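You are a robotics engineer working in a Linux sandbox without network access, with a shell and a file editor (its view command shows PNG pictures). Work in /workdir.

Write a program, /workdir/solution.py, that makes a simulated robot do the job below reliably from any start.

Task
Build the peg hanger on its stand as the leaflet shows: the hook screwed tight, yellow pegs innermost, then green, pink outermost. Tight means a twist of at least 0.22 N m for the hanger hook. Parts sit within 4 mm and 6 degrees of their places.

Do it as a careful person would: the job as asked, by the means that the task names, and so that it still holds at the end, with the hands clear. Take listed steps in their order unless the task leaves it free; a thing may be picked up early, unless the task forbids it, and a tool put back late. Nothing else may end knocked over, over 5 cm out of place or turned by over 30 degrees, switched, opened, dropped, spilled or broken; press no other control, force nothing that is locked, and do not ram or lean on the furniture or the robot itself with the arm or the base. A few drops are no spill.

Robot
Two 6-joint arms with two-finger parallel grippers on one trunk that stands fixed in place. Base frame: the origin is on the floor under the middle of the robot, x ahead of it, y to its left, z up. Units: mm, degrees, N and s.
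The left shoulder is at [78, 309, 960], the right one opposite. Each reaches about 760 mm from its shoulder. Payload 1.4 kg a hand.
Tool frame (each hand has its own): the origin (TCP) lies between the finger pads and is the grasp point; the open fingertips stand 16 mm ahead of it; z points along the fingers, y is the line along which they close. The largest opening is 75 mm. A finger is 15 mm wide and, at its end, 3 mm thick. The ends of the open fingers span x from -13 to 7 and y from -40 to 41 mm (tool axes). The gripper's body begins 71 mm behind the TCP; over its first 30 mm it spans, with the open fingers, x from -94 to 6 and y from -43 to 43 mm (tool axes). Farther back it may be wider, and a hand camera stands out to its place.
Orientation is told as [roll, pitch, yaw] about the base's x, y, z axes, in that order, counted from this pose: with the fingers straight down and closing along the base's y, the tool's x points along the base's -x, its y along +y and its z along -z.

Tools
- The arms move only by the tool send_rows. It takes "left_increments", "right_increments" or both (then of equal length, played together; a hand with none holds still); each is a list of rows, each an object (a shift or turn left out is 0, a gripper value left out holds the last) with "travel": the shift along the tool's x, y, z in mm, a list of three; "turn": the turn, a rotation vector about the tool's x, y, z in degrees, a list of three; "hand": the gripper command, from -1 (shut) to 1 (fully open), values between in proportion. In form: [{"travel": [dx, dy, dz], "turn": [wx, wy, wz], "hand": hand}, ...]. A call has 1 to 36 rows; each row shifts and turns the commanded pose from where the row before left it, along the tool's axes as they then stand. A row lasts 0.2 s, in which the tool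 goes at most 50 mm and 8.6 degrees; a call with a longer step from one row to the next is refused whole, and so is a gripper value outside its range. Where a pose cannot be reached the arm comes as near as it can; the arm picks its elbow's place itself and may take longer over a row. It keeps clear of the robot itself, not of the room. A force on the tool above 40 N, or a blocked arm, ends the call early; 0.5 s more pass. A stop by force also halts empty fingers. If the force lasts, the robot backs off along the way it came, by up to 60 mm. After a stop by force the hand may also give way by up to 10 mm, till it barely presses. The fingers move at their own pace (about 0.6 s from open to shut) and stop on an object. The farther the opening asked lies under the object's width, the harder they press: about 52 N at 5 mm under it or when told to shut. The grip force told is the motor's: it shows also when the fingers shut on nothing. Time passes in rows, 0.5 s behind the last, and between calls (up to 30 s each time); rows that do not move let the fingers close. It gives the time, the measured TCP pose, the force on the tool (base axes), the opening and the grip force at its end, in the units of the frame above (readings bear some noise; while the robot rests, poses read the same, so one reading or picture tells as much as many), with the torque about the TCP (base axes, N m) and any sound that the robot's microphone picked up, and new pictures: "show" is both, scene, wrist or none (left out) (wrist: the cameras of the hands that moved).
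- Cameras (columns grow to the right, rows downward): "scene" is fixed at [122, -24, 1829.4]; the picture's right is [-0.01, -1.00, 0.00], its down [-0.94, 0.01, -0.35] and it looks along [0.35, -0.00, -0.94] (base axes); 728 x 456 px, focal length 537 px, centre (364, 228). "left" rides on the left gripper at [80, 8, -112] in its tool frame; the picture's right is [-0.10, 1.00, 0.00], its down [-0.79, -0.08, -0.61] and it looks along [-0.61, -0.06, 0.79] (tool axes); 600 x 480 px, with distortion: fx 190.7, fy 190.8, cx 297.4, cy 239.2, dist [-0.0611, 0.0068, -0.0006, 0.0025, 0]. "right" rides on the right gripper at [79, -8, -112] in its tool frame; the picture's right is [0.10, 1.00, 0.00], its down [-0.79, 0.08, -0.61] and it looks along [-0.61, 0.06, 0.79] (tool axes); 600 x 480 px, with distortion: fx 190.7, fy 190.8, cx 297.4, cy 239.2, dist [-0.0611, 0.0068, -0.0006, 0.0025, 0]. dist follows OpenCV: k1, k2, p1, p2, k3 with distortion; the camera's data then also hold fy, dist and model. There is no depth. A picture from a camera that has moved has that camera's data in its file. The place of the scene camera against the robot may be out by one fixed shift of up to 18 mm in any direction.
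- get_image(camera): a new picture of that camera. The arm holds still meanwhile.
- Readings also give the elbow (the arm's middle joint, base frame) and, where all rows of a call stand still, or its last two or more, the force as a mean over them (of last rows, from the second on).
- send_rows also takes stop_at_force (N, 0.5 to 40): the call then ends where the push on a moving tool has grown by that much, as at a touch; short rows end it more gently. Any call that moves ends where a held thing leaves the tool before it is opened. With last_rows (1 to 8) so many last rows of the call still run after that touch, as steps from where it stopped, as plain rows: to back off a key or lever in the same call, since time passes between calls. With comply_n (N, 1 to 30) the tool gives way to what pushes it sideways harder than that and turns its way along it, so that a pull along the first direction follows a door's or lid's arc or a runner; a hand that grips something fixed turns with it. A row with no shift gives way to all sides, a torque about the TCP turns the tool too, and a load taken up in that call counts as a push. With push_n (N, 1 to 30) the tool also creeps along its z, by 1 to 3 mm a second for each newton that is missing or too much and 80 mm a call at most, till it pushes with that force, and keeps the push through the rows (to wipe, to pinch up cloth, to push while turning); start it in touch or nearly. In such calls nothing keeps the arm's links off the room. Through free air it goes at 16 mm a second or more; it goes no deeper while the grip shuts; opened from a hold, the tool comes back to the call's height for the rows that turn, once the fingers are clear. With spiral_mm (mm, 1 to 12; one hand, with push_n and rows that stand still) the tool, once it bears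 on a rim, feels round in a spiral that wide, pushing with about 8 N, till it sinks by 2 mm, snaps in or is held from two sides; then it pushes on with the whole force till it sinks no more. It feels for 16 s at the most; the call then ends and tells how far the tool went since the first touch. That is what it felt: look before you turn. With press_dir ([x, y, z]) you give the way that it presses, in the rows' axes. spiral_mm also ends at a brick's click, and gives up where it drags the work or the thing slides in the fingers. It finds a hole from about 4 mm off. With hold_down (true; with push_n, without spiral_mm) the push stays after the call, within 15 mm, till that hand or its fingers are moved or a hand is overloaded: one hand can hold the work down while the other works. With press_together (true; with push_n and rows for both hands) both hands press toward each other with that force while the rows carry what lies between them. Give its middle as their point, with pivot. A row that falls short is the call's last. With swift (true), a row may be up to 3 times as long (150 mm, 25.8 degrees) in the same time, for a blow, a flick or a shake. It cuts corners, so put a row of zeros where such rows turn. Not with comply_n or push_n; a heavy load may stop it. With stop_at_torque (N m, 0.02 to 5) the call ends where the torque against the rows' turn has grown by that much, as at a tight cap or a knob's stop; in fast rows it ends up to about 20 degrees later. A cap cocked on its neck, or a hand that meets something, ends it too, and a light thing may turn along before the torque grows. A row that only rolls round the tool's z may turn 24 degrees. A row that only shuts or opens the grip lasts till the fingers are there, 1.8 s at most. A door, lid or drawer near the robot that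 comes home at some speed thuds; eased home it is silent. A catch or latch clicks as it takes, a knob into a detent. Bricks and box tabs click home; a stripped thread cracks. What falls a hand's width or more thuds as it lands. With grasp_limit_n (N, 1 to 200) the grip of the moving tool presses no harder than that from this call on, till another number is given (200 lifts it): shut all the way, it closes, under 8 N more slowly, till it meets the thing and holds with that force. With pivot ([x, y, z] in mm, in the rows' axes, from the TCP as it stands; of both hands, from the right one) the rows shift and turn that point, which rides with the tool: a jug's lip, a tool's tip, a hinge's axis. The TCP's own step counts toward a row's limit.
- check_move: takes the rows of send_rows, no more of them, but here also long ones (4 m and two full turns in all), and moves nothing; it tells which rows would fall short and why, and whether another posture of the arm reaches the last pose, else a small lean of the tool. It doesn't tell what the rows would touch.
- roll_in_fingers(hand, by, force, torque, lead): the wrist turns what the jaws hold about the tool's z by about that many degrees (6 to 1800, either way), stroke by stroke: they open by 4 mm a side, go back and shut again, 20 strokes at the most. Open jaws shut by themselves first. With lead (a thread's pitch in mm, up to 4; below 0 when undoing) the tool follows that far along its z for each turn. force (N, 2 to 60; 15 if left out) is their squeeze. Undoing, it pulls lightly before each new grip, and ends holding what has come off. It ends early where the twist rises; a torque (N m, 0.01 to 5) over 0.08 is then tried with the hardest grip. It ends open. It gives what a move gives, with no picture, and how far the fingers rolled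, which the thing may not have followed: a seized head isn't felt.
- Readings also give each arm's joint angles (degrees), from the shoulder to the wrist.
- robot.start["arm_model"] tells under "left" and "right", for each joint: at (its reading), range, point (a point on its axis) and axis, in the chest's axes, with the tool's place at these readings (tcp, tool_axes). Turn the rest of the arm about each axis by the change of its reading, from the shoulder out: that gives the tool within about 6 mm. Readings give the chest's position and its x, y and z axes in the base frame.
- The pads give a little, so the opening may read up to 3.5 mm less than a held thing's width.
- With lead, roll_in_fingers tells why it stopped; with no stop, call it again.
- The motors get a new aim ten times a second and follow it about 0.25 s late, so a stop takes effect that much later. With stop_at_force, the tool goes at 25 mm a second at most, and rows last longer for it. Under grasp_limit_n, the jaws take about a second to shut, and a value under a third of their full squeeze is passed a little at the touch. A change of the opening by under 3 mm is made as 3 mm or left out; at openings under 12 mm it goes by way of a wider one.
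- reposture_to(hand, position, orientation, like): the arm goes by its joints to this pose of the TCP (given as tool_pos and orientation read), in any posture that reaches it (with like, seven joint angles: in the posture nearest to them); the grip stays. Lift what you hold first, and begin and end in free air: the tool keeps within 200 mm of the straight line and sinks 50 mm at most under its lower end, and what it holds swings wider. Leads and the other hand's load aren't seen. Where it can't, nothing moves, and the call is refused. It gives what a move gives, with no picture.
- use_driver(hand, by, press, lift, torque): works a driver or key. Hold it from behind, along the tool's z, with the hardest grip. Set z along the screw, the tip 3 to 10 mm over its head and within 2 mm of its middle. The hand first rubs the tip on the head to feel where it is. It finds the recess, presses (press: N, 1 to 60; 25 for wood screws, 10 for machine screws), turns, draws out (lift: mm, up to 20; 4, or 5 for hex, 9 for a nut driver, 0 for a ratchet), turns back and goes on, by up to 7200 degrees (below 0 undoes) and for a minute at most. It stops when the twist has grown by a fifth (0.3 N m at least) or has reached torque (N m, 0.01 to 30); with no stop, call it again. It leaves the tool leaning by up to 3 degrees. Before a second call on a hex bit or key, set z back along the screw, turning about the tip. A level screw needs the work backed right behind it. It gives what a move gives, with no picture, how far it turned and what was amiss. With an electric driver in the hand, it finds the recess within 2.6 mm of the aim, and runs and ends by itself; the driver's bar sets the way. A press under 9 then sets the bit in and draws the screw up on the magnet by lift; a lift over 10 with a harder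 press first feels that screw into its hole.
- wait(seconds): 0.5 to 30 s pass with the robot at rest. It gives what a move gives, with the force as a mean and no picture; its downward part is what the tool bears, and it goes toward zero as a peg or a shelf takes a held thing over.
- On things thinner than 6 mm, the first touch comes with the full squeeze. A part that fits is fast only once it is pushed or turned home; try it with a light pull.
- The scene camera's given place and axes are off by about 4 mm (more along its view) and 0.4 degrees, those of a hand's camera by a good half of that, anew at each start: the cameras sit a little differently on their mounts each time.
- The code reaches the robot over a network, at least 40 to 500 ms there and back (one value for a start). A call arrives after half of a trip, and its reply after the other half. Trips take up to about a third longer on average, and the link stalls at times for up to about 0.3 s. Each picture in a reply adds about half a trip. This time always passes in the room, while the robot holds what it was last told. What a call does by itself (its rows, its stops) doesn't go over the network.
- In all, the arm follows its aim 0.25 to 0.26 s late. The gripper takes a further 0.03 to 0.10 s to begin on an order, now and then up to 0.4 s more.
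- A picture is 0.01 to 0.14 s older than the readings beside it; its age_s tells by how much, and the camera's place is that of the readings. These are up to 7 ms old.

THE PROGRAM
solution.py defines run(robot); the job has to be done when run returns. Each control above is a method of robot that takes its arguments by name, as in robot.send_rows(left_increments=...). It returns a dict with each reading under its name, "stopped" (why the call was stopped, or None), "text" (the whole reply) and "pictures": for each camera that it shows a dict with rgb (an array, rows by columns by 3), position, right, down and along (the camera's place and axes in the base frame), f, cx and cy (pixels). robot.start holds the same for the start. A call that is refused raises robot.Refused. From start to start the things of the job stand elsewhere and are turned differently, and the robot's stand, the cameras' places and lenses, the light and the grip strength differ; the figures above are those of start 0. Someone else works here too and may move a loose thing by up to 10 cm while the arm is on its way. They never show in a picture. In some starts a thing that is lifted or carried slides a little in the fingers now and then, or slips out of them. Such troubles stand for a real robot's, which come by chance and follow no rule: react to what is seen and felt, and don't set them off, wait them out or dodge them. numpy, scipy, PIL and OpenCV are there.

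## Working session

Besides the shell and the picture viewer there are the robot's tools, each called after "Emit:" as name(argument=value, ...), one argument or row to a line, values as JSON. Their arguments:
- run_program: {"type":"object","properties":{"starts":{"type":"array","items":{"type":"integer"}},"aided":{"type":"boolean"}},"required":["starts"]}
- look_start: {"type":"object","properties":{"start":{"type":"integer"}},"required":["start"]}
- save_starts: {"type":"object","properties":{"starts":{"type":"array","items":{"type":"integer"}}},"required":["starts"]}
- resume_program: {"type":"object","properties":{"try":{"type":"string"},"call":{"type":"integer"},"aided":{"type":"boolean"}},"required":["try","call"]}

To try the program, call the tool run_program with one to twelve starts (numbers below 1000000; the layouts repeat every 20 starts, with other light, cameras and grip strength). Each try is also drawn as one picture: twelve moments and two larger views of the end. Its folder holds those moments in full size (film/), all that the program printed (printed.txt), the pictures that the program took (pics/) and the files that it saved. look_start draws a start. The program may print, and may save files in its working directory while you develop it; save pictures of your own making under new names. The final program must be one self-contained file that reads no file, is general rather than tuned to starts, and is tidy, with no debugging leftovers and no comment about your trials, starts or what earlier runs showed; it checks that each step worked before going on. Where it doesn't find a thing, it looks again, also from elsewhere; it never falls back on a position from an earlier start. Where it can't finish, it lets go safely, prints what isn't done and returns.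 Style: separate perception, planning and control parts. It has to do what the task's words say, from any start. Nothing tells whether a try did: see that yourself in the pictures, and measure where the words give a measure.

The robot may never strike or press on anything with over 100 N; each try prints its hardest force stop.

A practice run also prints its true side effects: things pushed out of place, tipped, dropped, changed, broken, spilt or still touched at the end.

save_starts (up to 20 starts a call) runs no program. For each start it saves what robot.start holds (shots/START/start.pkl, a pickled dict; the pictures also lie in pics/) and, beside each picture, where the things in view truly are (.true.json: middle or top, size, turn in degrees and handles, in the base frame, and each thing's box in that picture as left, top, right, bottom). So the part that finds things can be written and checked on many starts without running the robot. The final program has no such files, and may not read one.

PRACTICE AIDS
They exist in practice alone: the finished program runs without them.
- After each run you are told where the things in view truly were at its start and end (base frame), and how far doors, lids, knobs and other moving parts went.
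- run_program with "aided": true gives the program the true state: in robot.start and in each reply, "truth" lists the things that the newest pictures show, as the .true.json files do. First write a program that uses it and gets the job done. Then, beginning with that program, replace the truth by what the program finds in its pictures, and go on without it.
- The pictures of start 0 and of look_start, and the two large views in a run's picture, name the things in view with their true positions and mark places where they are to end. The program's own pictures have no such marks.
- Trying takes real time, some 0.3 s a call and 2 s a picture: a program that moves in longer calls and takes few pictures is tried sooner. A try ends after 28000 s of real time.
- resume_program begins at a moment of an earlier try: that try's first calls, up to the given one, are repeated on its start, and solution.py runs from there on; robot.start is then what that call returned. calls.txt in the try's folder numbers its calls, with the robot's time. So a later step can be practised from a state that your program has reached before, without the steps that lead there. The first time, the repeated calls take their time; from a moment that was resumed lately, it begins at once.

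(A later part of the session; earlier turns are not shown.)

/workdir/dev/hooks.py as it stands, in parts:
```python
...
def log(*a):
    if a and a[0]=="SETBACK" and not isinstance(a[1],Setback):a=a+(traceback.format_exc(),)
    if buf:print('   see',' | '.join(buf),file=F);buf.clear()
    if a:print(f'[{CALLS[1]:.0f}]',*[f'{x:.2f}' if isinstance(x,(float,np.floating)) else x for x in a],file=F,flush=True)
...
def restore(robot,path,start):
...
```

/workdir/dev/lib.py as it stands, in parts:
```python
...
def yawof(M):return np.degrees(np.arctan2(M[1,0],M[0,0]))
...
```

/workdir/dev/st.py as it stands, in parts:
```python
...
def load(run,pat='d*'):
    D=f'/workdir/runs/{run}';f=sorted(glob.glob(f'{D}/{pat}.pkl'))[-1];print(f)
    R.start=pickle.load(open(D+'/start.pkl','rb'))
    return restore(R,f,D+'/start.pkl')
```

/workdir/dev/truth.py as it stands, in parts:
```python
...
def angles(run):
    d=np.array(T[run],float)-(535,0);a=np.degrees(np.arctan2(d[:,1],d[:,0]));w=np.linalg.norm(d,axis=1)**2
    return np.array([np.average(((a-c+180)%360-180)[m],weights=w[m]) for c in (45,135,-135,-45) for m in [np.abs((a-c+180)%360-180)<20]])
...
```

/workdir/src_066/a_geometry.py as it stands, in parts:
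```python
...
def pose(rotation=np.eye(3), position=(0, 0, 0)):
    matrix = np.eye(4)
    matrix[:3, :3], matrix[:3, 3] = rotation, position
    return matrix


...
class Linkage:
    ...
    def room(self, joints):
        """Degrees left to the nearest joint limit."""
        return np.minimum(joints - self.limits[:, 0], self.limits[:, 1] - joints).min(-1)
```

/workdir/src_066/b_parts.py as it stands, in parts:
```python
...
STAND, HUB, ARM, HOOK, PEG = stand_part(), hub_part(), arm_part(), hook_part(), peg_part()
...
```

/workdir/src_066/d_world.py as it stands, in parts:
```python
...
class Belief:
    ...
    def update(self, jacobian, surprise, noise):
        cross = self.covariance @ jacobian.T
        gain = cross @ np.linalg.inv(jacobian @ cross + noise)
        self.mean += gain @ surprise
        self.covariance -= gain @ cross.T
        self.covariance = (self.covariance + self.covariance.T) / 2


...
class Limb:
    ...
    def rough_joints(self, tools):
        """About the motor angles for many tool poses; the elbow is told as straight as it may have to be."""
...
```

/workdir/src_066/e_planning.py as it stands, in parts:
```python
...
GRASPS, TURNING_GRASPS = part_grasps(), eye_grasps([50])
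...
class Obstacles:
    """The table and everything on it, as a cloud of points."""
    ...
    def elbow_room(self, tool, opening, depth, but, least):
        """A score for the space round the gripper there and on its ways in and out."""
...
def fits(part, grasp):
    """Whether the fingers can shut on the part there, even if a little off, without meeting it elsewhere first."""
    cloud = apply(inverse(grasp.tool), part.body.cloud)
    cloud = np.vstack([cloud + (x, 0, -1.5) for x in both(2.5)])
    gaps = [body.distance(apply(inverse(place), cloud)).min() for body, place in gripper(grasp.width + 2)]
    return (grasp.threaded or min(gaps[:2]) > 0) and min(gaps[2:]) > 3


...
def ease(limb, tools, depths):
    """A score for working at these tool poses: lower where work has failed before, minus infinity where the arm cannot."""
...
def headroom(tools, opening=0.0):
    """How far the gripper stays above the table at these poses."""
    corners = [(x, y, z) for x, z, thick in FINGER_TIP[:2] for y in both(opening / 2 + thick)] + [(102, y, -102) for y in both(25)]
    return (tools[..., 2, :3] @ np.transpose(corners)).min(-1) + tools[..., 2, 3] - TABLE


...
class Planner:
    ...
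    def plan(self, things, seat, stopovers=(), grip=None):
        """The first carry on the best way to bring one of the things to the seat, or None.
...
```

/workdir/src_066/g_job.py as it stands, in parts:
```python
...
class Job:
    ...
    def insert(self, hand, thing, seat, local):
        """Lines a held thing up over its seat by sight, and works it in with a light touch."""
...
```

View /workdir/v/a.png

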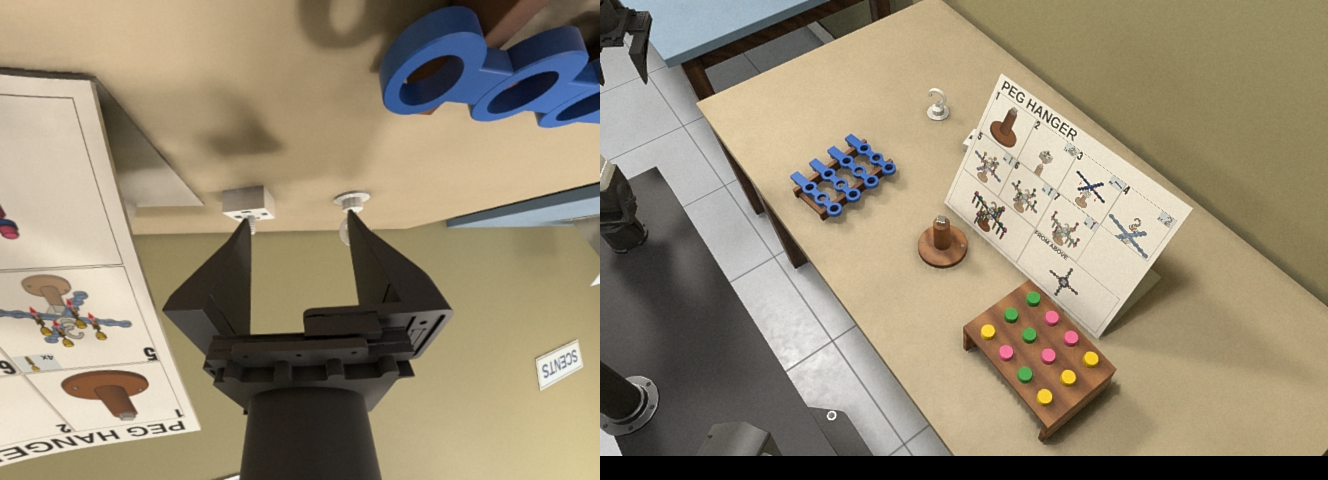

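```bash
cd /workdir && mv dev/d0010_s243.pkl dev/s243.pkl; cat > /tmp/t9.py <<'EOF'
import sys,os;sys.path.insert(0,'/workdir/dev')
os.chdir('/tmp')
import hooks
from hooks import *
import time,glob
class R:
    Refused=Exception
    start=pickle.load(open('/workdir/shots/243/start.pkl','rb'))
J=restore(R,'/workdir/dev/s243.pkl','/workdir/shots/243/start.pkl');W=J.world
P=W.pose(J.hub);L=W.limbs['left'];ob=Obstacles(W)
t=time.time();c=J.planner.plan([J.hub],J.tenon);print(c and c.score,time.time()-t)
print(L.linkage.limits.T, L.belief.mean[L.offsets],L.belief.mean[L.shift])
for g in GRASPS[HUB]:
    T=P@g.tool;e=ease(L,T[None],0)[0]
    j=L.rough_joints(T[None])[0];room=L.linkage.room(j)
    if room>-3:print(g.width,g.plain,'head',round(np.degrees(np.arctan2(T[1,2],T[0,2]))),'tilt',round(np.degrees(np.arccos(-T[2,2]))),'ease',round(float(e),2),'room',round(float(room),1),j.round(),fits(HUB,g),round(float(headroom(T))),round(float(ob.elbow_room(T,g.opening,0,J.hub,1.2)),2))
EOF
python3 /tmp/t9.py | head -70; sed -n '/^class Linkage/,/^class /p' src/a_geometry.py
```

```text
None 2.092682123184204
[[-148.  -88.   28.  -88.    2. -118.]
 [ 173.  118.  175.   88.  178.  118.]] [ 0.89  0.24 -0.59 -4.83  1.36  2.65] [-23.59   5.98   6.42]
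9.4 True head -8 tilt 70 ease -1.91 room 6.3 [ 11.  81.  34. -12.  93.  -1.] True -18 -inf
9.4 False head -8 tilt 75 ease -0.63 room 12.8 [ 11.  81.  41. -22.  93.  -2.] True -29 -inf
9.4 True head -8 tilt 80 ease -0.61 room 16.3 [ 11.  82.  44. -31.  93.  -2.] True -41 -inf
9.4 False head -8 tilt 85 ease -inf room 17.4 [ 11.  84.  45. -39.  93.  -2.] True -51 -inf
9.4 True head -8 tilt 90 ease -inf room 16.4 [ 11.  87.  44. -46.  93.  -3.] True -61 -inf
9.4 False head -8 tilt 95 ease -inf room 12.9 [ 11.  91.  41. -52.  93.  -3.] True -71 -inf
9.4 True head -8 tilt 100 ease -inf room 6.4 [ 11.  96.  34. -57.  93.  -4.] False -79 -inf
9.4 False head -28 tilt 68 ease -inf room -2.2 [  6.  83.  26.  -3.  69. -11.] True -6 -inf
9.4 True head -28 tilt 70 ease -inf room 2.3 [  6.  82.  30.  -8.  69. -10.] True -11 -inf
9.4 False head -28 tilt 70 ease -inf room -0.9 [  6.  83.  27.  -7.  69. -10.] True -12 -inf
9.4 False head -18 tilt 66 ease -inf room 1.4 [ 9. 81. 29. -3. 81. -6.] True -1 -inf
9.4 False head -18 tilt 66 ease -inf room -2.1 [ 9. 82. 26. -2. 81. -6.] True -2 -inf
9.4 False head -18 tilt 68 ease -1.94 room 5.9 [ 9. 80. 34. -8. 81. -6.] True -6 -inf
9.4 False head -18 tilt 68 ease -inf room 3.0 [ 9. 81. 31. -7. 81. -6.] True -7 -inf
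9.4 True head -18 tilt 70 ease -1.12 room 9.6 [  9.  79.  38. -12.  81.  -6.] True -11 -inf
9.4 False head -18 tilt 70 ease -1.76 room 6.9 [  9.  81.  35. -11.  81.  -6.] True -12 -inf
9.4 False head -8 tilt 66 ease -inf room 2.5 [11. 80. 30. -4. 93. -1.] True -1 -inf
9.4 False head -8 tilt 66 ease -inf room -0.8 [11. 82. 27. -2. 93. -1.] True -2 -inf
9.4 False head -8 tilt 68 ease -1.71 room 6.9 [11. 79. 35. -8. 93. -1.] True -6 -inf
9.4 False head -8 tilt 68 ease -2.4 room 4.0 [11. 81. 32. -7. 93. -1.] True -7 -inf
9.4 True head -8 tilt 70 ease -0.91 room 10.5 [ 11.  79.  38. -13.  93.  -1.] True -11 -inf
9.4 False head -8 tilt 70 ease -1.54 room 7.8 [ 11.  80.  36. -12.  93.  -1.] True -12 -inf
9.4 False head 2 tilt 68 ease -inf room 1.4 [ 14.  81.  29.  -5. 104.   4.] True -6 -inf
9.4 False head 2 tilt 68 ease -inf room -2.0 [ 14.  83.  26.  -4. 104.   4.] True -7 -inf
9.4 True head 2 tilt 70 ease -2.1 room 5.5 [ 14.  81.  33. -10. 104.   3.] True -11 -inf
9.4 False head 2 tilt 70 ease -inf room 2.5 [ 14.  82.  31.  -9. 104.   3.] True -12 -inf
class Linkage:
    """Kinematics of one arm: a swivel, three parallel hinges and a two-axis wrist."""
    JOINTS = [0, 1, 3, 4, 5, 6]
    SQUARE = np.array([0.0, 0, 90, 0, 90, 0])
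    STRAIGHT_ELBOW = 28.0

    def __init__(self, model, chest):
        self.limits = np.array(model["range"], float)[self.JOINTS]
        self.limits[2, 0] = self.STRAIGHT_ELBOW
        self.zero = np.array(model["at"])[self.JOINTS]
        self.points = np.array(model["point"])[self.JOINTS] + chest
        self.axes = unit(np.array(model["axis"])[self.JOINTS])
        self.tool = pose(nearest_rotation(np.array(model["tool_axes"]).T), np.array(model["tcp"]) + chest)
        tool, self.points, axes = self.chain(self.SQUARE)
        self.zero, self.axes, self.tool = self.SQUARE, axes.round(), pose(tool[:3, :3].round(), tool[:3, 3])
        self.points[:, 1] = self.tool[1, 3] = self.points[:, 1].mean()
        self.points[4, 2] = self.points[5, 2] = self.points[3, 2]
        self.points[2, 0] = self.points[1, 0]
        self.base = self.points[0]
        self.signs = (self.axes * [-Z, Y, Y, Y, Z, -X]).sum(1)

    def chain(self, joints):
        """The tool's pose, and a point on and the direction of each joint's axis."""
        motion, points, axes = np.eye(4), [], []
        for point, axis, turn in zip(self.points, self.axes, rot(self.axes * (joints - self.zero)[:, None])):
            points.append(apply(motion, point))
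            axes.append(motion[:3, :3] @ axis)
            motion = motion @ pose(turn, point - turn @ point)
        return motion @ self.tool, np.array(points), np.array(axes)

    def forward(self, joints):
        return self.chain(joints)[0]

    def jacobian(self, joints):
        tool, points, axes = self.chain(joints)
        return np.vstack([np.cross(axes, tool[:3, 3] - points).T * RAD, axes.T])

    def backward(self, tools):
        """Joint angles for one pose or many; beyond reach, the elbow's angle runs on below straight."""
        base, shoulder, elbow, hinge, wrist, _ = self.points
        rotation = tools[..., :3, :3] @ self.tool[:3, :3].T
        centre = tools[..., :3, 3] + rotation @ (wrist - self.tool[:3, 3]) - base
        swivel = np.arctan2(centre[..., 1], centre[..., 0])
        cos, sin = np.cos(swivel)[..., None], np.sin(swivel)[..., None]
        radial = cos * rotation[..., 0, :] + sin * rotation[..., 1, :]
        sideways = cos * rotation[..., 1, :] - sin * rotation[..., 0, :]
        pitch = np.arctan2(-rotation[..., 2, 0], radial[..., 0])
        link = wrist[0] - hinge[0]
        out = norm(centre[..., :2]) - link * np.cos(pitch) - (shoulder - base)[0]
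        up = centre[..., 2] + link * np.sin(pitch) - (shoulder - base)[2]
        upper, fore = norm(elbow - shoulder), norm(hinge - elbow)
        cosine = (out ** 2 + up ** 2 - upper ** 2 - fore ** 2) / (2 * upper * fore)
        bend = np.arccos(np.clip(cosine, -1, 1))
        raised = np.arctan2(out, up) - np.arctan2(fore * np.sin(bend), upper + fore * np.cos(bend))
        folded = bend + np.arcsin((hinge - elbow)[2] / fore) - np.maximum(cosine - 1, 0)
        angles = np.stack([-swivel, raised, folded, (pitch - raised - folded + 1.5 * np.pi) % (2 * np.pi) - np.pi,
                           np.arccos(np.clip(-sideways[..., 0], -1, 1)),
                           np.arctan2(sideways[..., 2], sideways[..., 1])], -1) / RAD
        return self.SQUARE + self.signs * (angles - self.SQUARE)

    def within(self, joints, margin):
        return np.clip(joints, self.limits[:, 0] + margin, self.limits[:, 1] - margin)

    def room(self, joints):
        """Degrees left to the nearest joint limit."""
        return np.minimum(joints - self.limits[:, 0], self.limits[:, 1] - joints).min(-1)
```

```bash
cd /workdir && cat > /tmp/t10.py <<'EOF'
import sys,os;sys.path.insert(0,'/workdir/dev')
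os.chdir('/tmp')
import hooks
from hooks import *
import glob,re
rows=[]
for d in sorted(glob.glob('/workdir/runs/0[456]*_start*')):
    if not os.path.exists(d+'/log.txt') or not os.path.exists(d+'/start.pkl'):continue
    best=(999,None)
    for i,l in enumerate(open(d+'/log.txt')):
        if '  miss left' in l:
            try:j=[float(x) for x in l.split('[')[-1].strip(']\n ').split()]
            except:continue
            if len(j)==6 and j[2]<best[0]:best=(j[2],i,j)
    ds=sorted(glob.glob(d+'/d0*.pkl'))
    if best[1] is None or not ds:continue
    m=pickle.load(open(ds[-1],'rb'))['mean'];m0=pickle.load(open(ds[1],'rb'))['mean'] if len(ds)>1 else m
    rows.append((best[0],d.split('/')[-1],best[1],m[:9].round(1),m0[6:9].round()))
for r in sorted(rows,key=lambda r:r[0])[:32]:print(*r)
print(np.std([r[3] for r in rows],axis=0).round(1),np.mean([r[3] for r in rows],axis=0).round(1),len(rows))
EOF
python3 /tmp/t10.py
```

```text
35.61 060_start232 128 [ 0.7  0.6 -0.  -0.7  0.9 -2.2 -1.4 -1.   6.5] [-2. -2.  9.]
36.36 058_start219 58 [ 0.9  1.2 -0.2 -1.5  0.7 -0.2 -3.7  5.5  7.7] [-8. -1. 11.]
36.45 058_start208 66 [ 0.3  0.1 -0.1 -0.1  0.7  5.2  2.6  4.2 -0.7] [0. 3. 2.]
36.63 060_start228 58 [ 0.1  0.2 -0.1 -0.2  0.6  5.4  3.   3.4  0.2] [-1.  2.  2.]
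36.73 041_start2038 276 [ -1.4  -0.    0.3  -3.8  -1.3   1.1 -17.8  -4.3   3.7] [-21.  -3.   3.]
36.9 060_start239 58 [ 0.2  1.1 -0.2 -1.5  0.7 -0.4 -3.6 -0.7  5.5] [-6. -2.  6.]
37.09 041_start2079 58 [ 0.3  0.8 -0.  -1.5  0.5 -0.1 -2.2  1.   3.6] [-5. -1.  4.]
37.16 058_start206 300 [ 1.5  0.7 -0.3  0.   2.4  1.7  4.2  5.4  4.6] [-3. -0.  7.]
37.36 041_start2059 59 [ 0.3  0.8 -0.1 -1.5  0.7 -0.3 -3.4  2.   4. ] [-7. -2.  5.]
37.38 054_start199 58 [ 0.3  0.8  0.1 -1.6  0.8 -0.6 -4.7  0.4  6.7] [-4.  2.  8.]
37.59 046_start158 326 [ -0.2   0.8  -0.   -4.   -1.6   0.8 -15.5   1.9   8.3] [-15.   2.   7.]
37.7 043_start146 274 [ 1.2  0.6 -0.4 -0.   2.2  1.9  3.5  3.6  3.1] [-1.  0.  4.]
38.02 051_start168 61 [ 0.3  0.  -0.2 -0.   0.7  5.3  2.6  3.7  0.3] [0. 2. 2.]
38.28 043_start139 58 [ 0.2  0.6  0.1 -1.4  0.6 -0.4 -4.7  1.8  4.8] [-7. -1. 10.]
38.56 046_start148 61 [-0.1  0.3 -0.3 -0.1  0.6  5.2 -0.6  3.   2.3] [-3.  2.  5.]
38.75 060_start226 282 [ 1.7  0.8 -0.2 -0.4  2.1  1.9  3.8  8.6  5.3] [-0.  3.  6.]
39.63 046_start151 98 [ 0.6  0.4 -0.2 -0.2  2.  -1.7 -3.8 -2.1  5.2] [ 0. -4.  5.]
40.01 046_start149 75 [ 0.8  1.3 -0.2 -0.8 -0.1  0.2  0.9  6.9  7.3] [-2.  2.  6.]
40.19 051_start171 98 [ 1.4  0.5 -0.2 -0.2  2.2 -1.8  3.3  2.6  6.1] [ 1. -3.  5.]
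40.58 063_start236 232 [ 0.2  0.1 -0.4  1.7 -1.8  0.5  3.5  5.6  0.5] [1. 3. 5.]
40.61 060_start229 61 [-0.1  0.7  0.  -0.7  0.1 -0.2 -4.8 -0.1  7.3] [-5. -2.  8.]
41.05 058_start209 66 [-0.1  0.5  0.1 -0.7  0.   0.1 -3.8 -0.9  5.3] [-3. -1.  5.]
41.24 054_start189 58 [ 0.3  0.5  0.  -0.6 -0.1 -0.2  0.   2.2  3.6] [-4. -0.  3.]
41.39 054_start191 112 [ 0.4 -0.1  0.2 -0.   2.1 -1.8  0.9 -3.4  3.1] [ 0. -2.  2.]
41.57 051_start179 129 [ 0.5  0.7 -0.1 -1.3  0.6 -0.3 -1.8  1.4  3.8] [-4. -2.  5.]
41.61 058_start204 156 [ 0.2  1.  -0.1 -2.6 -0.2  2.2 -5.2  6.5  7.2] [-8.  5.  7.]
42.01 043_start2094 132 [ 0.5  0.7 -0.1  0.7  2.   0.1  3.1 -4.7  3. ] [ 4. -3.  4.]
42.53 063_start237 66 [ 0.5  0.9 -0.7  2.8 -0.5 -0.3 11.5  4.7  1.9] [7. 2. 4.]
43.02 063_start235 105 [ 0.3  0.   0.2  3.   0.4 -1.2 13.7 -0.3  1.2] [13. -0.  1.]
44.28 051_start177 108 [ 0.6  0.8 -0.4  2.7 -0.6 -0.1 11.   5.9  1.6] [9. 2. 4.]
44.42 058_start203 282 [  0.8  -0.3  -0.5  -4.4   1.3   2.2 -20.1   3.3   4.4] [-23.   2.   7.]
44.5 041_start2003 307 [  1.   -0.2  -0.5  -4.4   1.2   2.2 -18.9   3.7   6.8] [-24.   3.   9.]
[ 0.6  0.3  0.3  2.8  1.3  1.8 12.2  3.1  2.9] [ 0.2  0.5 -0.1  0.8 -0.  -0.1  4.4  2.1  3.5] 98
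```

```bash
cd /workdir && sed -n 324,342p runs/046_start158/log.txt | cut -c1-190; echo; sed -n 268,290p runs/041_start2038/log.txt | cut -c1-190; echo; sed -n 274,292p runs/058_start203/log.txt | cut -c1-190; head -50 dev/ba.py
```

```text
[701]   miss left [-0.01  0.32  0.85 -0.33  0.11  0.02] [0. 0. 0.] [  3.48  62.71  58.68   3.18 110.28  10.44]
   see #97 | hook 0.86/1.0/219 3.6 X6
[701] pick [ 27.53  10.73 -48.86  -0.13   0.27  -0.42] [ 0.38  0.26 -0.27  0.17 -0.06 -0.52]
[707]   miss left [-1.24 -0.84 -3.11 -0.15  0.28 -0.05] [-0.01  0.15  0.39] [  2.34  78.39  37.59   8.29 108.96   9.36]
   see #98 | hook 0.72/1.0/250 2.7 X7
[707] pick [-0.84  0.05 -7.93 -0.12  0.35 -1.03] [ 1.64  0.15 -0.21  0.19 -0.1  -1.59]
[711]   miss left [ 0.68  0.04  3.36 -0.15  0.   -0.02] [-0.51 -0.21 -0.93] [  2.15  77.81  40.08   6.18 107.98   8.68]
[714]   miss left [ 1.48  0.34  3.86 -0.14 -0.51 -0.08] [-0.25 -0.19  0.25] [  2.15  77.81  40.08   6.18 107.98   8.68]
[718]   miss left [-0.52  0.64  0.36 -0.23  0.09 -0.  ] [ 0.19 -0.08  1.33] [  2.15  77.81  40.08   6.18 107.98   8.68]
   see #99 | hook 0.75/1.0/242 0.7 X1
[718] pick [ 0.69  1.72  0.83 -0.22  0.09 -0.29] [ 1.63  0.23 -0.22  0.19 -0.09 -1.91]
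[721] shut 43.70 44
   see #100 | hook 0.68/1.0/225 1.6 X2
[724] grip [ 0.88 -1.86 -1.03  0.32 -0.39  2.1 ]
[734]   miss left [ 1.88  0.46  5.44 -0.57 -0.4   0.16] [-0.02  0.    0.44] [ 43.59  42.27  67.39  33.4  139.86  41.68]
   see #101 | stand 0.91/0.2/53 1.3 X3 | hub 0.86/0.5/108 2.2 X3 | arm 0.84/0.9/181 0.6 X1 | arm 0.83/0.5/260 2.0 X7 | arm 0.87/0.7/105 0.5 X1 | arm 0.95/0.7/337 0.5 X1 | hook 0.69/1.0/225 0
[739]   miss left [ 0.39 -1.01  3.87 -0.63 -0.47 -0.11] [0.93 0.23 3.13] [ 43.72  42.36  69.81  30.27 140.04  40.77]
[742]   miss left [ 1.09 -0.41  2.07 -0.42 -0.43  0.03] [ 1.   -0.16  4.29] [ 43.72  42.36  69.81  30.27 140.04  40.77]
   see #102 | stand 0.86/0.2/65 1.6 X5 | hub 0.91/0.4/94 1.0 X2 | arm 0.85/0.9/175 0.4 X1 | arm 0.84/0.5/288 0.5 X1 | arm 0.85/0.7/93 0.1 X0 | arm 0.97/0.7/353 0.6 X1 | hook 0.67/1.0/228 0.3

[541] INSPECT blue arm [True, True, True, True]
[541] JUDGE blue arm [ 0.57 -0.08  0.88] 2.39 True
[541] INSPECT blue arm [True, True, True, True]
[541] JUDGE blue arm [0.23 0.3  1.09] 2.06 True
[541] DUMP d0207_put_the_hook_on_the_hub_1 call 207 real 372 cpu 53
[541] PLAN white hook left -4.09 44 [747.07 327.47 740.03] [532.2    0.47 875.14] True [ 0.83  0.22 -0.51]
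[548]   miss left [ 1.22  0.33 -0.46 -0.44 -0.24  0.05] [ 0.01 -0.01 -0.  ] [-3.06 62.92 59.92  0.31 84.62 -4.9 ]
   see #81 | hook 0.68/1.0/229 1.4 X1
[548] pick [ 29.6   -2.64 -49.83  -0.42  -0.21  -0.67] [ 0.18 -0.05 -0.1  -0.   -0.08 -0.57]
[553]   miss left [ 0.86 -0.45  2.58 -0.25 -0.63  0.  ] [ 0.55  0.14 -0.2 ] [-2.79 79.51 36.73  6.87 84.35 -5.03]
   see #82 | hook 0.65/1.0/249 2.4 X3
[553] pick [ 1.97 -0.26 -2.97 -0.41 -0.57  0.46] [ 1.03 -0.04 -0.09 -0.12 -0.16 -0.13]
[556]   miss left [-0.71 -1.03 -1.12 -0.22  0.09  0.02] [ 0.85 -0.06  0.88] [-2.73 79.17 38.74  5.09 84.78 -4.59]
   see #83 | hook 0.61/1.0/247 1.4 X3
[556] pick [ 0.82 -0.41 -1.47 -0.22  0.15  0.56] [ 1.2  -0.21 -0.12 -0.12 -0.17  0.44]
[559] shut 42.90 44
   see #84 | hook 0.61/0.9/228 1.5 X19
[562] grip [ 0.56 -0.96  1.1  -0.02 -1.23  6.85]
[562] PLAN white hook left -2.82 43.40 [721.24 329.22 776.78] [532.94   0.64 875.2 ] True [ 0.8   0.31 -0.51]
[569] TEXT left ['heard: thud', 'stopped in row 23 (left hand): the held thing left the tool; the commanded pose is now the measured one'] [1.7, -3.1, -0.1] [0.03, 0.02, 0.03] [525.6, 9.1, 9
[569] SETBACK stopped in row 23 (left hand): the held thing left the tool; the commanded pose is now the measured one
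[569] DUMP d0217_put_the_hook_on_the_hub_2 call 217 real 392 cpu 57
[569] FIND ['white hook']

[537] pick [ 28.94   6.1  -42.77  -0.05  -0.5   -0.14] [ 0.45 -0.03 -0.06  0.03 -0.03 -0.14]
[542]   miss left [-0.89  0.98 -0.19  0.05 -0.07  0.12] [-0.12 -0.33  2.32] [  1.65  76.82  44.7   -0.74 102.29   4.45]
   see #79 | hook 0.75/1.0/243 0.7 X1
[542] pick [ 0.01  1.98 -4.52  0.14  0.01  0.13] [ 0.47 -0.01 -0.04  0.03  0.   -0.22]
[546]   miss left [-0.28  0.37  3.26  0.12 -0.53  0.15] [-0.47  0.11  1.99] [  1.62  77.48  44.48  -1.15 102.2    4.4 ]
[549]   miss left [ 1.22  0.77  4.56  0.05 -0.84  0.08] [-0.52  0.22  2.91] [  1.62  77.48  44.48  -1.15 102.2    4.4 ]
[552]   miss left [-0.38  0.47 -0.64  0.14 -0.32 -0.06] [-0.15  0.42  4.02] [  1.62  77.48  44.48  -1.15 102.2    4.4 ]
   see #80 | hook 0.66/1.0/237 1.4 X1
[552] pick [ 0.87  2.2  -0.07  0.2  -0.3   0.08] [ 0.38  0.03 -0.04  0.01  0.02 -0.23]
[555]   miss left [ 0.95  0.36  0.31  0.06 -0.21 -0.04] [-0.23  0.52  3.62] [  1.59  77.51  44.42  -1.09 102.17   4.4 ]
   see #81 | hook 0.64/1.0/239 0.5 X1
[555] pick [ 1.33  1.32  0.43  0.16 -0.15 -0.08] [ 0.4   0.03 -0.03  0.01  0.05 -0.27]
[557] shut 43.70 44.05
   see #82 | hook 0.69/0.9/215 1.2 X1
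[561] grip [-0.2  -2.34 -1.39 -0.21 -0.3  -0.5 ]
[571]   miss left [ 1.49 -1.61  2.54 -0.4  -0.81 -0.11] [0.02 0.04 0.05] [ 20.89  23.58 142.29 -30.99  41.71 -33.56]
   see #83 | stand 0.83/0.8/134 1.3 X3 | hook 0.75/0.9/216 1.5 X3
   see #84 | stand 0.80/0.8/138 0.9 X1 | hook 0.81/1.0/228 2.2 X2 | arm 0.84/0.8/140 0.8 X3
[584] PLACED white hook [ 4.22 -0.35  0.91 -0.78 -0.36  1.15]
import sys,pickle;sys.path.insert(0,'dev')
from models import *
np.set_printoptions(suppress=True,linewidth=200,precision=2)
def ba(C,D,X,freeD,freeX,reaches,scene=scene0,verbose=True):
    names=[('D',k) for k in freeD]+[('X',k) for k in freeX];G=len(names)
    for reach in reaches:
        S=shapes(D);O=scene(S,X);var=[]
        for w,k in names:
            D2,X2=dict(D),dict(X);(D2 if w=='D' else X2)[k]+=.01
            var.append(scene(shapes(D2,S) if w=='D' else S,X2))
        H=np.eye(G)*.02;g=np.zeros(G);keep=[];allr=[]
        for c in C:
            Js=[];rs=[];ws=[];eye=c.pose[:3,3]
            for k in O:
                i,P,uv,n,_=visible(c,O,k,c.mask)
                if len(i)<5:continue
                off,st=seek(c,uv,n,reach);M=O[k][1];W=xf(M,P);Q=xf(inv(c.pose),W)
                dq=np.stack([((c.pix(Q+.01*e)-uv)*n).sum(1)/.01 for e in np.eye(3)],1);dw=dq@c.pose[:3,:3].T
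                J=np.zeros((len(i),G+6));J[:,G:G+3]=-dq;J[:,G+3:]=np.cross(dq,Q)
                for j,V in enumerate(var):
                    s2,M2=V[k]
                    if np.array_equal(M2,M) and (s2 is O[k][0] or (np.array_equal(s2.P,O[k][0].P) and all(a.z0==b.z0 for a,b in zip(s2.prisms,O[k][0].prisms)))):continue
                    J[:,j]=((xf(M2,s2.edges(xf(inv(M2),eye))[0][i])-W)*dw).sum(1)/.01
                w=np.minimum(st/15,1)*np.minimum(1,(150/Q[:,2]*c.f[0]/190)**2)/(1+(off/(.25*reach))**2)
                Js.append(J);rs.append(off);ws.append(w)
            J=np.vstack(Js);r=np.concatenate(rs);w=np.concatenate(ws);h=(J*w[:,None]).T@J;b=J.T@(w*r)
            h[G:,G:]+=np.diag([.01]*3+[100]*3);Hi=np.linalg.inv(h[G:,G:])
            H+=h[:G,:G]-h[:G,G:]@Hi@h[G:,:G];g+=b[:G]-h[:G,G:]@Hi@b[G:];keep.append((Hi,h[G:,:G],b[G:]));c.fit=np.mean((np.abs(r)<.7)&(w>0));c.info=h[G:,G:];allr.append(r[w>0])
        x=np.linalg.solve(H,g) if G else g
        for (w,k),v in zip(names,x):(D if w=='D' else X)[k]+=v
        for c,(Hi,h,b) in zip(C,keep):c.pose=c.pose@expm(Hi@(b-h@x))
        if verbose:print(reach,np.median(np.abs(np.concatenate(allr))).round(3),np.array([c.fit for c in C])[:30])
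if __name__=='__main__':
    L=pickle.load(open('runs/003_start0/log.pkl','rb'))
    D=dict(D0);X=dict(X0);X.update(kx=655,ky=232,kyaw=-50,sx=520)
    D.update(rack_y=204,rack_x=160)
    S=shapes(D);O=scene0(S,X)
    C=[Cam(p) for d in L[1:] if d['pictures'] for p in d['pictures'].values()]
    for c in C:
        c.mask=hand_mask(c.rgb) if c.w==600 else None;print(coarse_cam(c,O,c.mask).round(2),end=' ')
    ba(C,D,X,[],['sx','sy','syaw','kx','ky','kyaw'],[4,4,3])
    ba(C,D,X,[k for k in D if k not in('hub_w','peg_r','arm_x0')],['sx','sy','syaw','kx','ky','kyaw','hx','hy','hyaw','ayaw'],[4,4,3,3,3,2,2,2,2])
    print({k:round(float(v),2) for k,v in D.items()},{k:round(float(v),2) for k,v in X.items()})
    O=scene0(shapes(D),X)
    pickle.dump((D,X,[c.pose for c in C]),open('dev/ba0.pkl','wb'))
    tile([draw(C[i],O,C[i].mask,2,(150,150,500,410)) for i in(2,4,7,9,14,17)],2,'v/a.png')
```

```bash
cd /workdir && cat >> dev/truth.py <<'EOF'
T.update({'066_start240':[(458,76),(457,-76),(611,-76),(611,76),(429,-103),(639,-104),(640,104)],
'066_start241':[(459,-76),(458,76),(611,-77),(611,77),(639,-104),(430,-105),(640,105)],
'066_start242':[(458,-77),(459,77),(612,-75),(612,75),(429,104),(641,-104),(641,104)],
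'066_start251':[(458,77),(612,-77),(458,-76),(612,77),(430,-104),(639,-105),(640,105)],
'066_start252':[(612,-75),(458,-77),(457,76),(611,77),(642,-102),(430,-105),(639,106)],
'066_start253':[(456,74),(611,-76),(460,-78),(611,76),(432,-107),(427,102),(639,106)],
'066_start254':[(459,-76),(458,75),(612,-76),(612,76),(428,102),(640,-105),(639,105)],
'066_start255':[(458,-75),(459,76),(610,-78),(613,76),(431,104),(639,-107),(642,103)],
'066_start256':[(458,76),(459,-76),(611,-77),(612,76),(430,104),(639,-105),(641,105)],
'066_start257':[(610,-77),(459,76),(458,-76),(612,76),(429,-104),(638,-105),(641,104)],
'066_start258':[(459,-76),(612,-76),(458,77),(611,77),(429,105),(640,-105),(639,105)]})
EOF
cat > /tmp/t11.py <<'EOF'
import sys,os;sys.path.insert(0,'/workdir/dev')
os.chdir('/tmp')
import hooks
from hooks import *
import glob,re,truth
A=np.array([truth.angles(r) for r in truth.T if r[:3] in('063','066')]);print('mean',A.mean(0).round(2),'sd',A.std(0).round(2),'common sd',A.mean(1).std().round(2))
for r in truth.T:
    if r[:3] not in('063',):continue
    d='/workdir/runs/'+r+'/'
    class R:
        Refused=Exception
        start=pickle.load(open(d+'start.pkl','rb'))
    ds=sorted(glob.glob(d+'d0*.pkl'));out=[]
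    for f in ([x for x in ds if 'yellow' in x][0],ds[-1]):
        J=restore(R,f,d+'start.pkl');W=J.world;S=W.pose(J.stand)[:3,3];b=W.pose(J.rack)[:3,3]-S
        out+=[(yawof(W.pose(J.rack))+45)%90-45,np.degrees(np.arctan2(b[1],b[0])-np.arctan2(-300,-25)),W.belief.mean[W.scene_error][5]]
    sq=yawof(J.square)%90-45
    l=[l for l in open(d+'log.txt') if 'ABOVE' in l][-1];est=np.array(l.split('[')[2].strip('] ').split(),float)
    dr=np.array([yawof(x)%90-45 for x in J.dragged])
    print(r,'sq %.2f'%sq,'common %.2f'%(truth.angles(r).mean()-est.mean()),'frame %.2f'%(est.mean()+sq-truth.angles(r).mean()),np.round(out,2),'drag sd %.2f'%dr[2:].std(),dr[[1,5,10,15,-1]].round(1))
EOF
python3 /tmp/t11.py
```

```text
mean [ 0.    0.5  -0.14  0.08] sd [0.47 0.51 0.55 0.49] common sd 0.41
063_start247 sq -0.16 common 0.48 frame -0.65 [-0.26 -0.19 -0.13 -0.5  -0.52 -0.57] drag sd 0.29 [-2.  -2.5 -1.9 -2.1 -1.7]
063_start702354 sq 0.15 common 0.66 frame -0.51 [-0.29 -0.25 -0.03 -0.39 -0.42 -0.29] drag sd 0.35 [-2.4 -1.7 -1.6 -2.4 -1.1]
063_start48213 sq -0.15 common -0.25 frame 0.10 [-0.12 -0.1  -0.04  0.19  0.18  0.13] drag sd 0.19 [-0.9 -2.  -2.4 -2.2 -2.1]
063_start212 sq -0.08 common 0.09 frame -0.18 [-0.09 -0.04  0.04 -0.28 -0.32 -0.21] drag sd 0.22 [-2.2 -1.9 -1.9 -2.2 -1.2]
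063_start216 sq 0.15 common 0.01 frame 0.14 [-0.2  -0.12 -0.1   0.09 -0.01  0.04] drag sd 0.21 [-2.6 -2.  -2.  -1.6 -1.7]
063_start230 sq -0.40 common 0.01 frame -0.41 [-0.21 -0.11 -0.08 -0.45 -0.45 -0.41] drag sd 0.27 [-2.5 -2.5 -1.9 -2.2 -2.5]
063_start233 sq -0.03 common 0.43 frame -0.46 [-0.08 -0.08 -0.15 -0.44 -0.42 -0.64] drag sd 0.16 [-2.5 -1.9 -1.9 -1.7 -1.9]
063_start234 sq -0.25 common -0.33 frame 0.07 [-0.22 -0.11 -0.11  0.09  0.07  0.03] drag sd 0.33 [-2.2 -1.9 -2.5 -2.2 -2.2]
063_start235 sq -0.31 common -0.35 frame 0.04 [-0.12 -0.11 -0.07 -0.04 -0.05 -0.06] drag sd 0.51 [-2.6 -2.2 -0.1 -2.3 -1.9]
063_start236 sq -0.31 common 0.42 frame -0.73 [-0.13 -0.05  0.17 -0.49 -0.53 -0.27] drag sd 0.21 [-2.5 -2.4 -2.  -2.3 -2.2]
063_start237 sq -0.09 common 0.55 frame -0.63 [-0.14 -0.09 -0.2  -0.54 -0.59 -0.7 ] drag sd 0.31 [-2.3 -2.3 -1.9 -2.1 -1.7]
063_start238 sq 0.46 common 0.38 frame 0.09 [-0.19 -0.1   0.29  0.03  0.05  0.43] drag sd 0.39 [-2.3 -1.8 -0.8 -1.3 -0.4]
```

```bash
cd /workdir; wc -l src/*.py solution.py; grep -n "square" src/*.py dev/hooks.py; cat /tmp/t11.py
```

```text
   317 src/a_geometry.py
   139 src/b_parts.py
   408 src/c_perception.py
   449 src/d_world.py
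   415 src/e_planning.py
   190 src/f_control.py
   717 src/g_job.py
  2593 solution.py
  5228 total
src/d_world.py:33:        self.covariance[block, block] += np.diag(np.square(sigma))
src/d_world.py:268:            return np.diag(np.square(sigma))
src/d_world.py:351:    def square_up(self, view, stand):
src/d_world.py:422:        self.belief.covariance += slopes.T @ np.diag(np.square(sigma)) @ slopes
src/g_job.py:62:        self.screwed, self.dragged, self.square, self.truings = 0.0, [], None, 0
src/g_job.py:82:        yield Step("set the hanger square", lambda: self.tight and not self.crooked(), self.true_up, 6)
src/g_job.py:246:            self.square = hub @ at(yaw=HUB_PLAY + np.median([yaw_of(inverse(hub) @ other) for other in self.dragged]))
src/g_job.py:273:        back = inverse(pose(self.square[:3, :3], self.world.pose(self.hub)[:3, 3]))
src/g_job.py:278:        """The turn that brings the hanger as a whole closest to square."""
src/g_job.py:408:                self.world.square_up(view, self.stand)
src/g_job.py:462:            self.world.align(self.hub, self.square, HUB_PLAY)
dev/hooks.py:39:    pickle.dump(dict(flags={k:getattr(J,k) for k in('surveyed','inspected','tight','screwed','square','dragged')},tables=W.table_colours,mean=W.belief.mean,cov=W.belief.covariance,things=[(t.place,t.holder and t.holder.side,t.seat and S.index(t.seat),t.home) for t in W.things],hands={k:(h.aim,h.target,h.misses,h.limb.joints,h.limb.opening,h.refuge) for k,h in J.hands.items()}),open(name+'.pkl','wb'));log('DUMP',name,'call',J.robot.calls,'real',round(time.time()-T0),'cpu',round(time.process_time()))
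import sys,os;sys.path.insert(0,'/workdir/dev')
os.chdir('/tmp')
import hooks
from hooks import *
import glob,re,truth
A=np.array([truth.angles(r) for r in truth.T if r[:3] in('063','066')]);print('mean',A.mean(0).round(2),'sd',A.std(0).round(2),'common sd',A.mean(1).std().round(2))
for r in truth.T:
    if r[:3] not in('063',):continue
    d='/workdir/runs/'+r+'/'
    class R:
        Refused=Exception
        start=pickle.load(open(d+'start.pkl','rb'))
    ds=sorted(glob.glob(d+'d0*.pkl'));out=[]
    for f in ([x for x in ds if 'yellow' in x][0],ds[-1]):
        J=restore(R,f,d+'start.pkl');W=J.world;S=W.pose(J.stand)[:3,3];b=W.pose(J.rack)[:3,3]-S
        out+=[(yawof(W.pose(J.rack))+45)%90-45,np.degrees(np.arctan2(b[1],b[0])-np.arctan2(-300,-25)),W.belief.mean[W.scene_error][5]]
    sq=yawof(J.square)%90-45
    l=[l for l in open(d+'log.txt') if 'ABOVE' in l][-1];est=np.array(l.split('[')[2].strip('] ').split(),float)
    dr=np.array([yawof(x)%90-45 for x in J.dragged])
    print(r,'sq %.2f'%sq,'common %.2f'%(truth.angles(r).mean()-est.mean()),'frame %.2f'%(est.mean()+sq-truth.angles(r).mean()),np.round(out,2),'drag sd %.2f'%dr[2:].std(),dr[[1,5,10,15,-1]].round(1))
```

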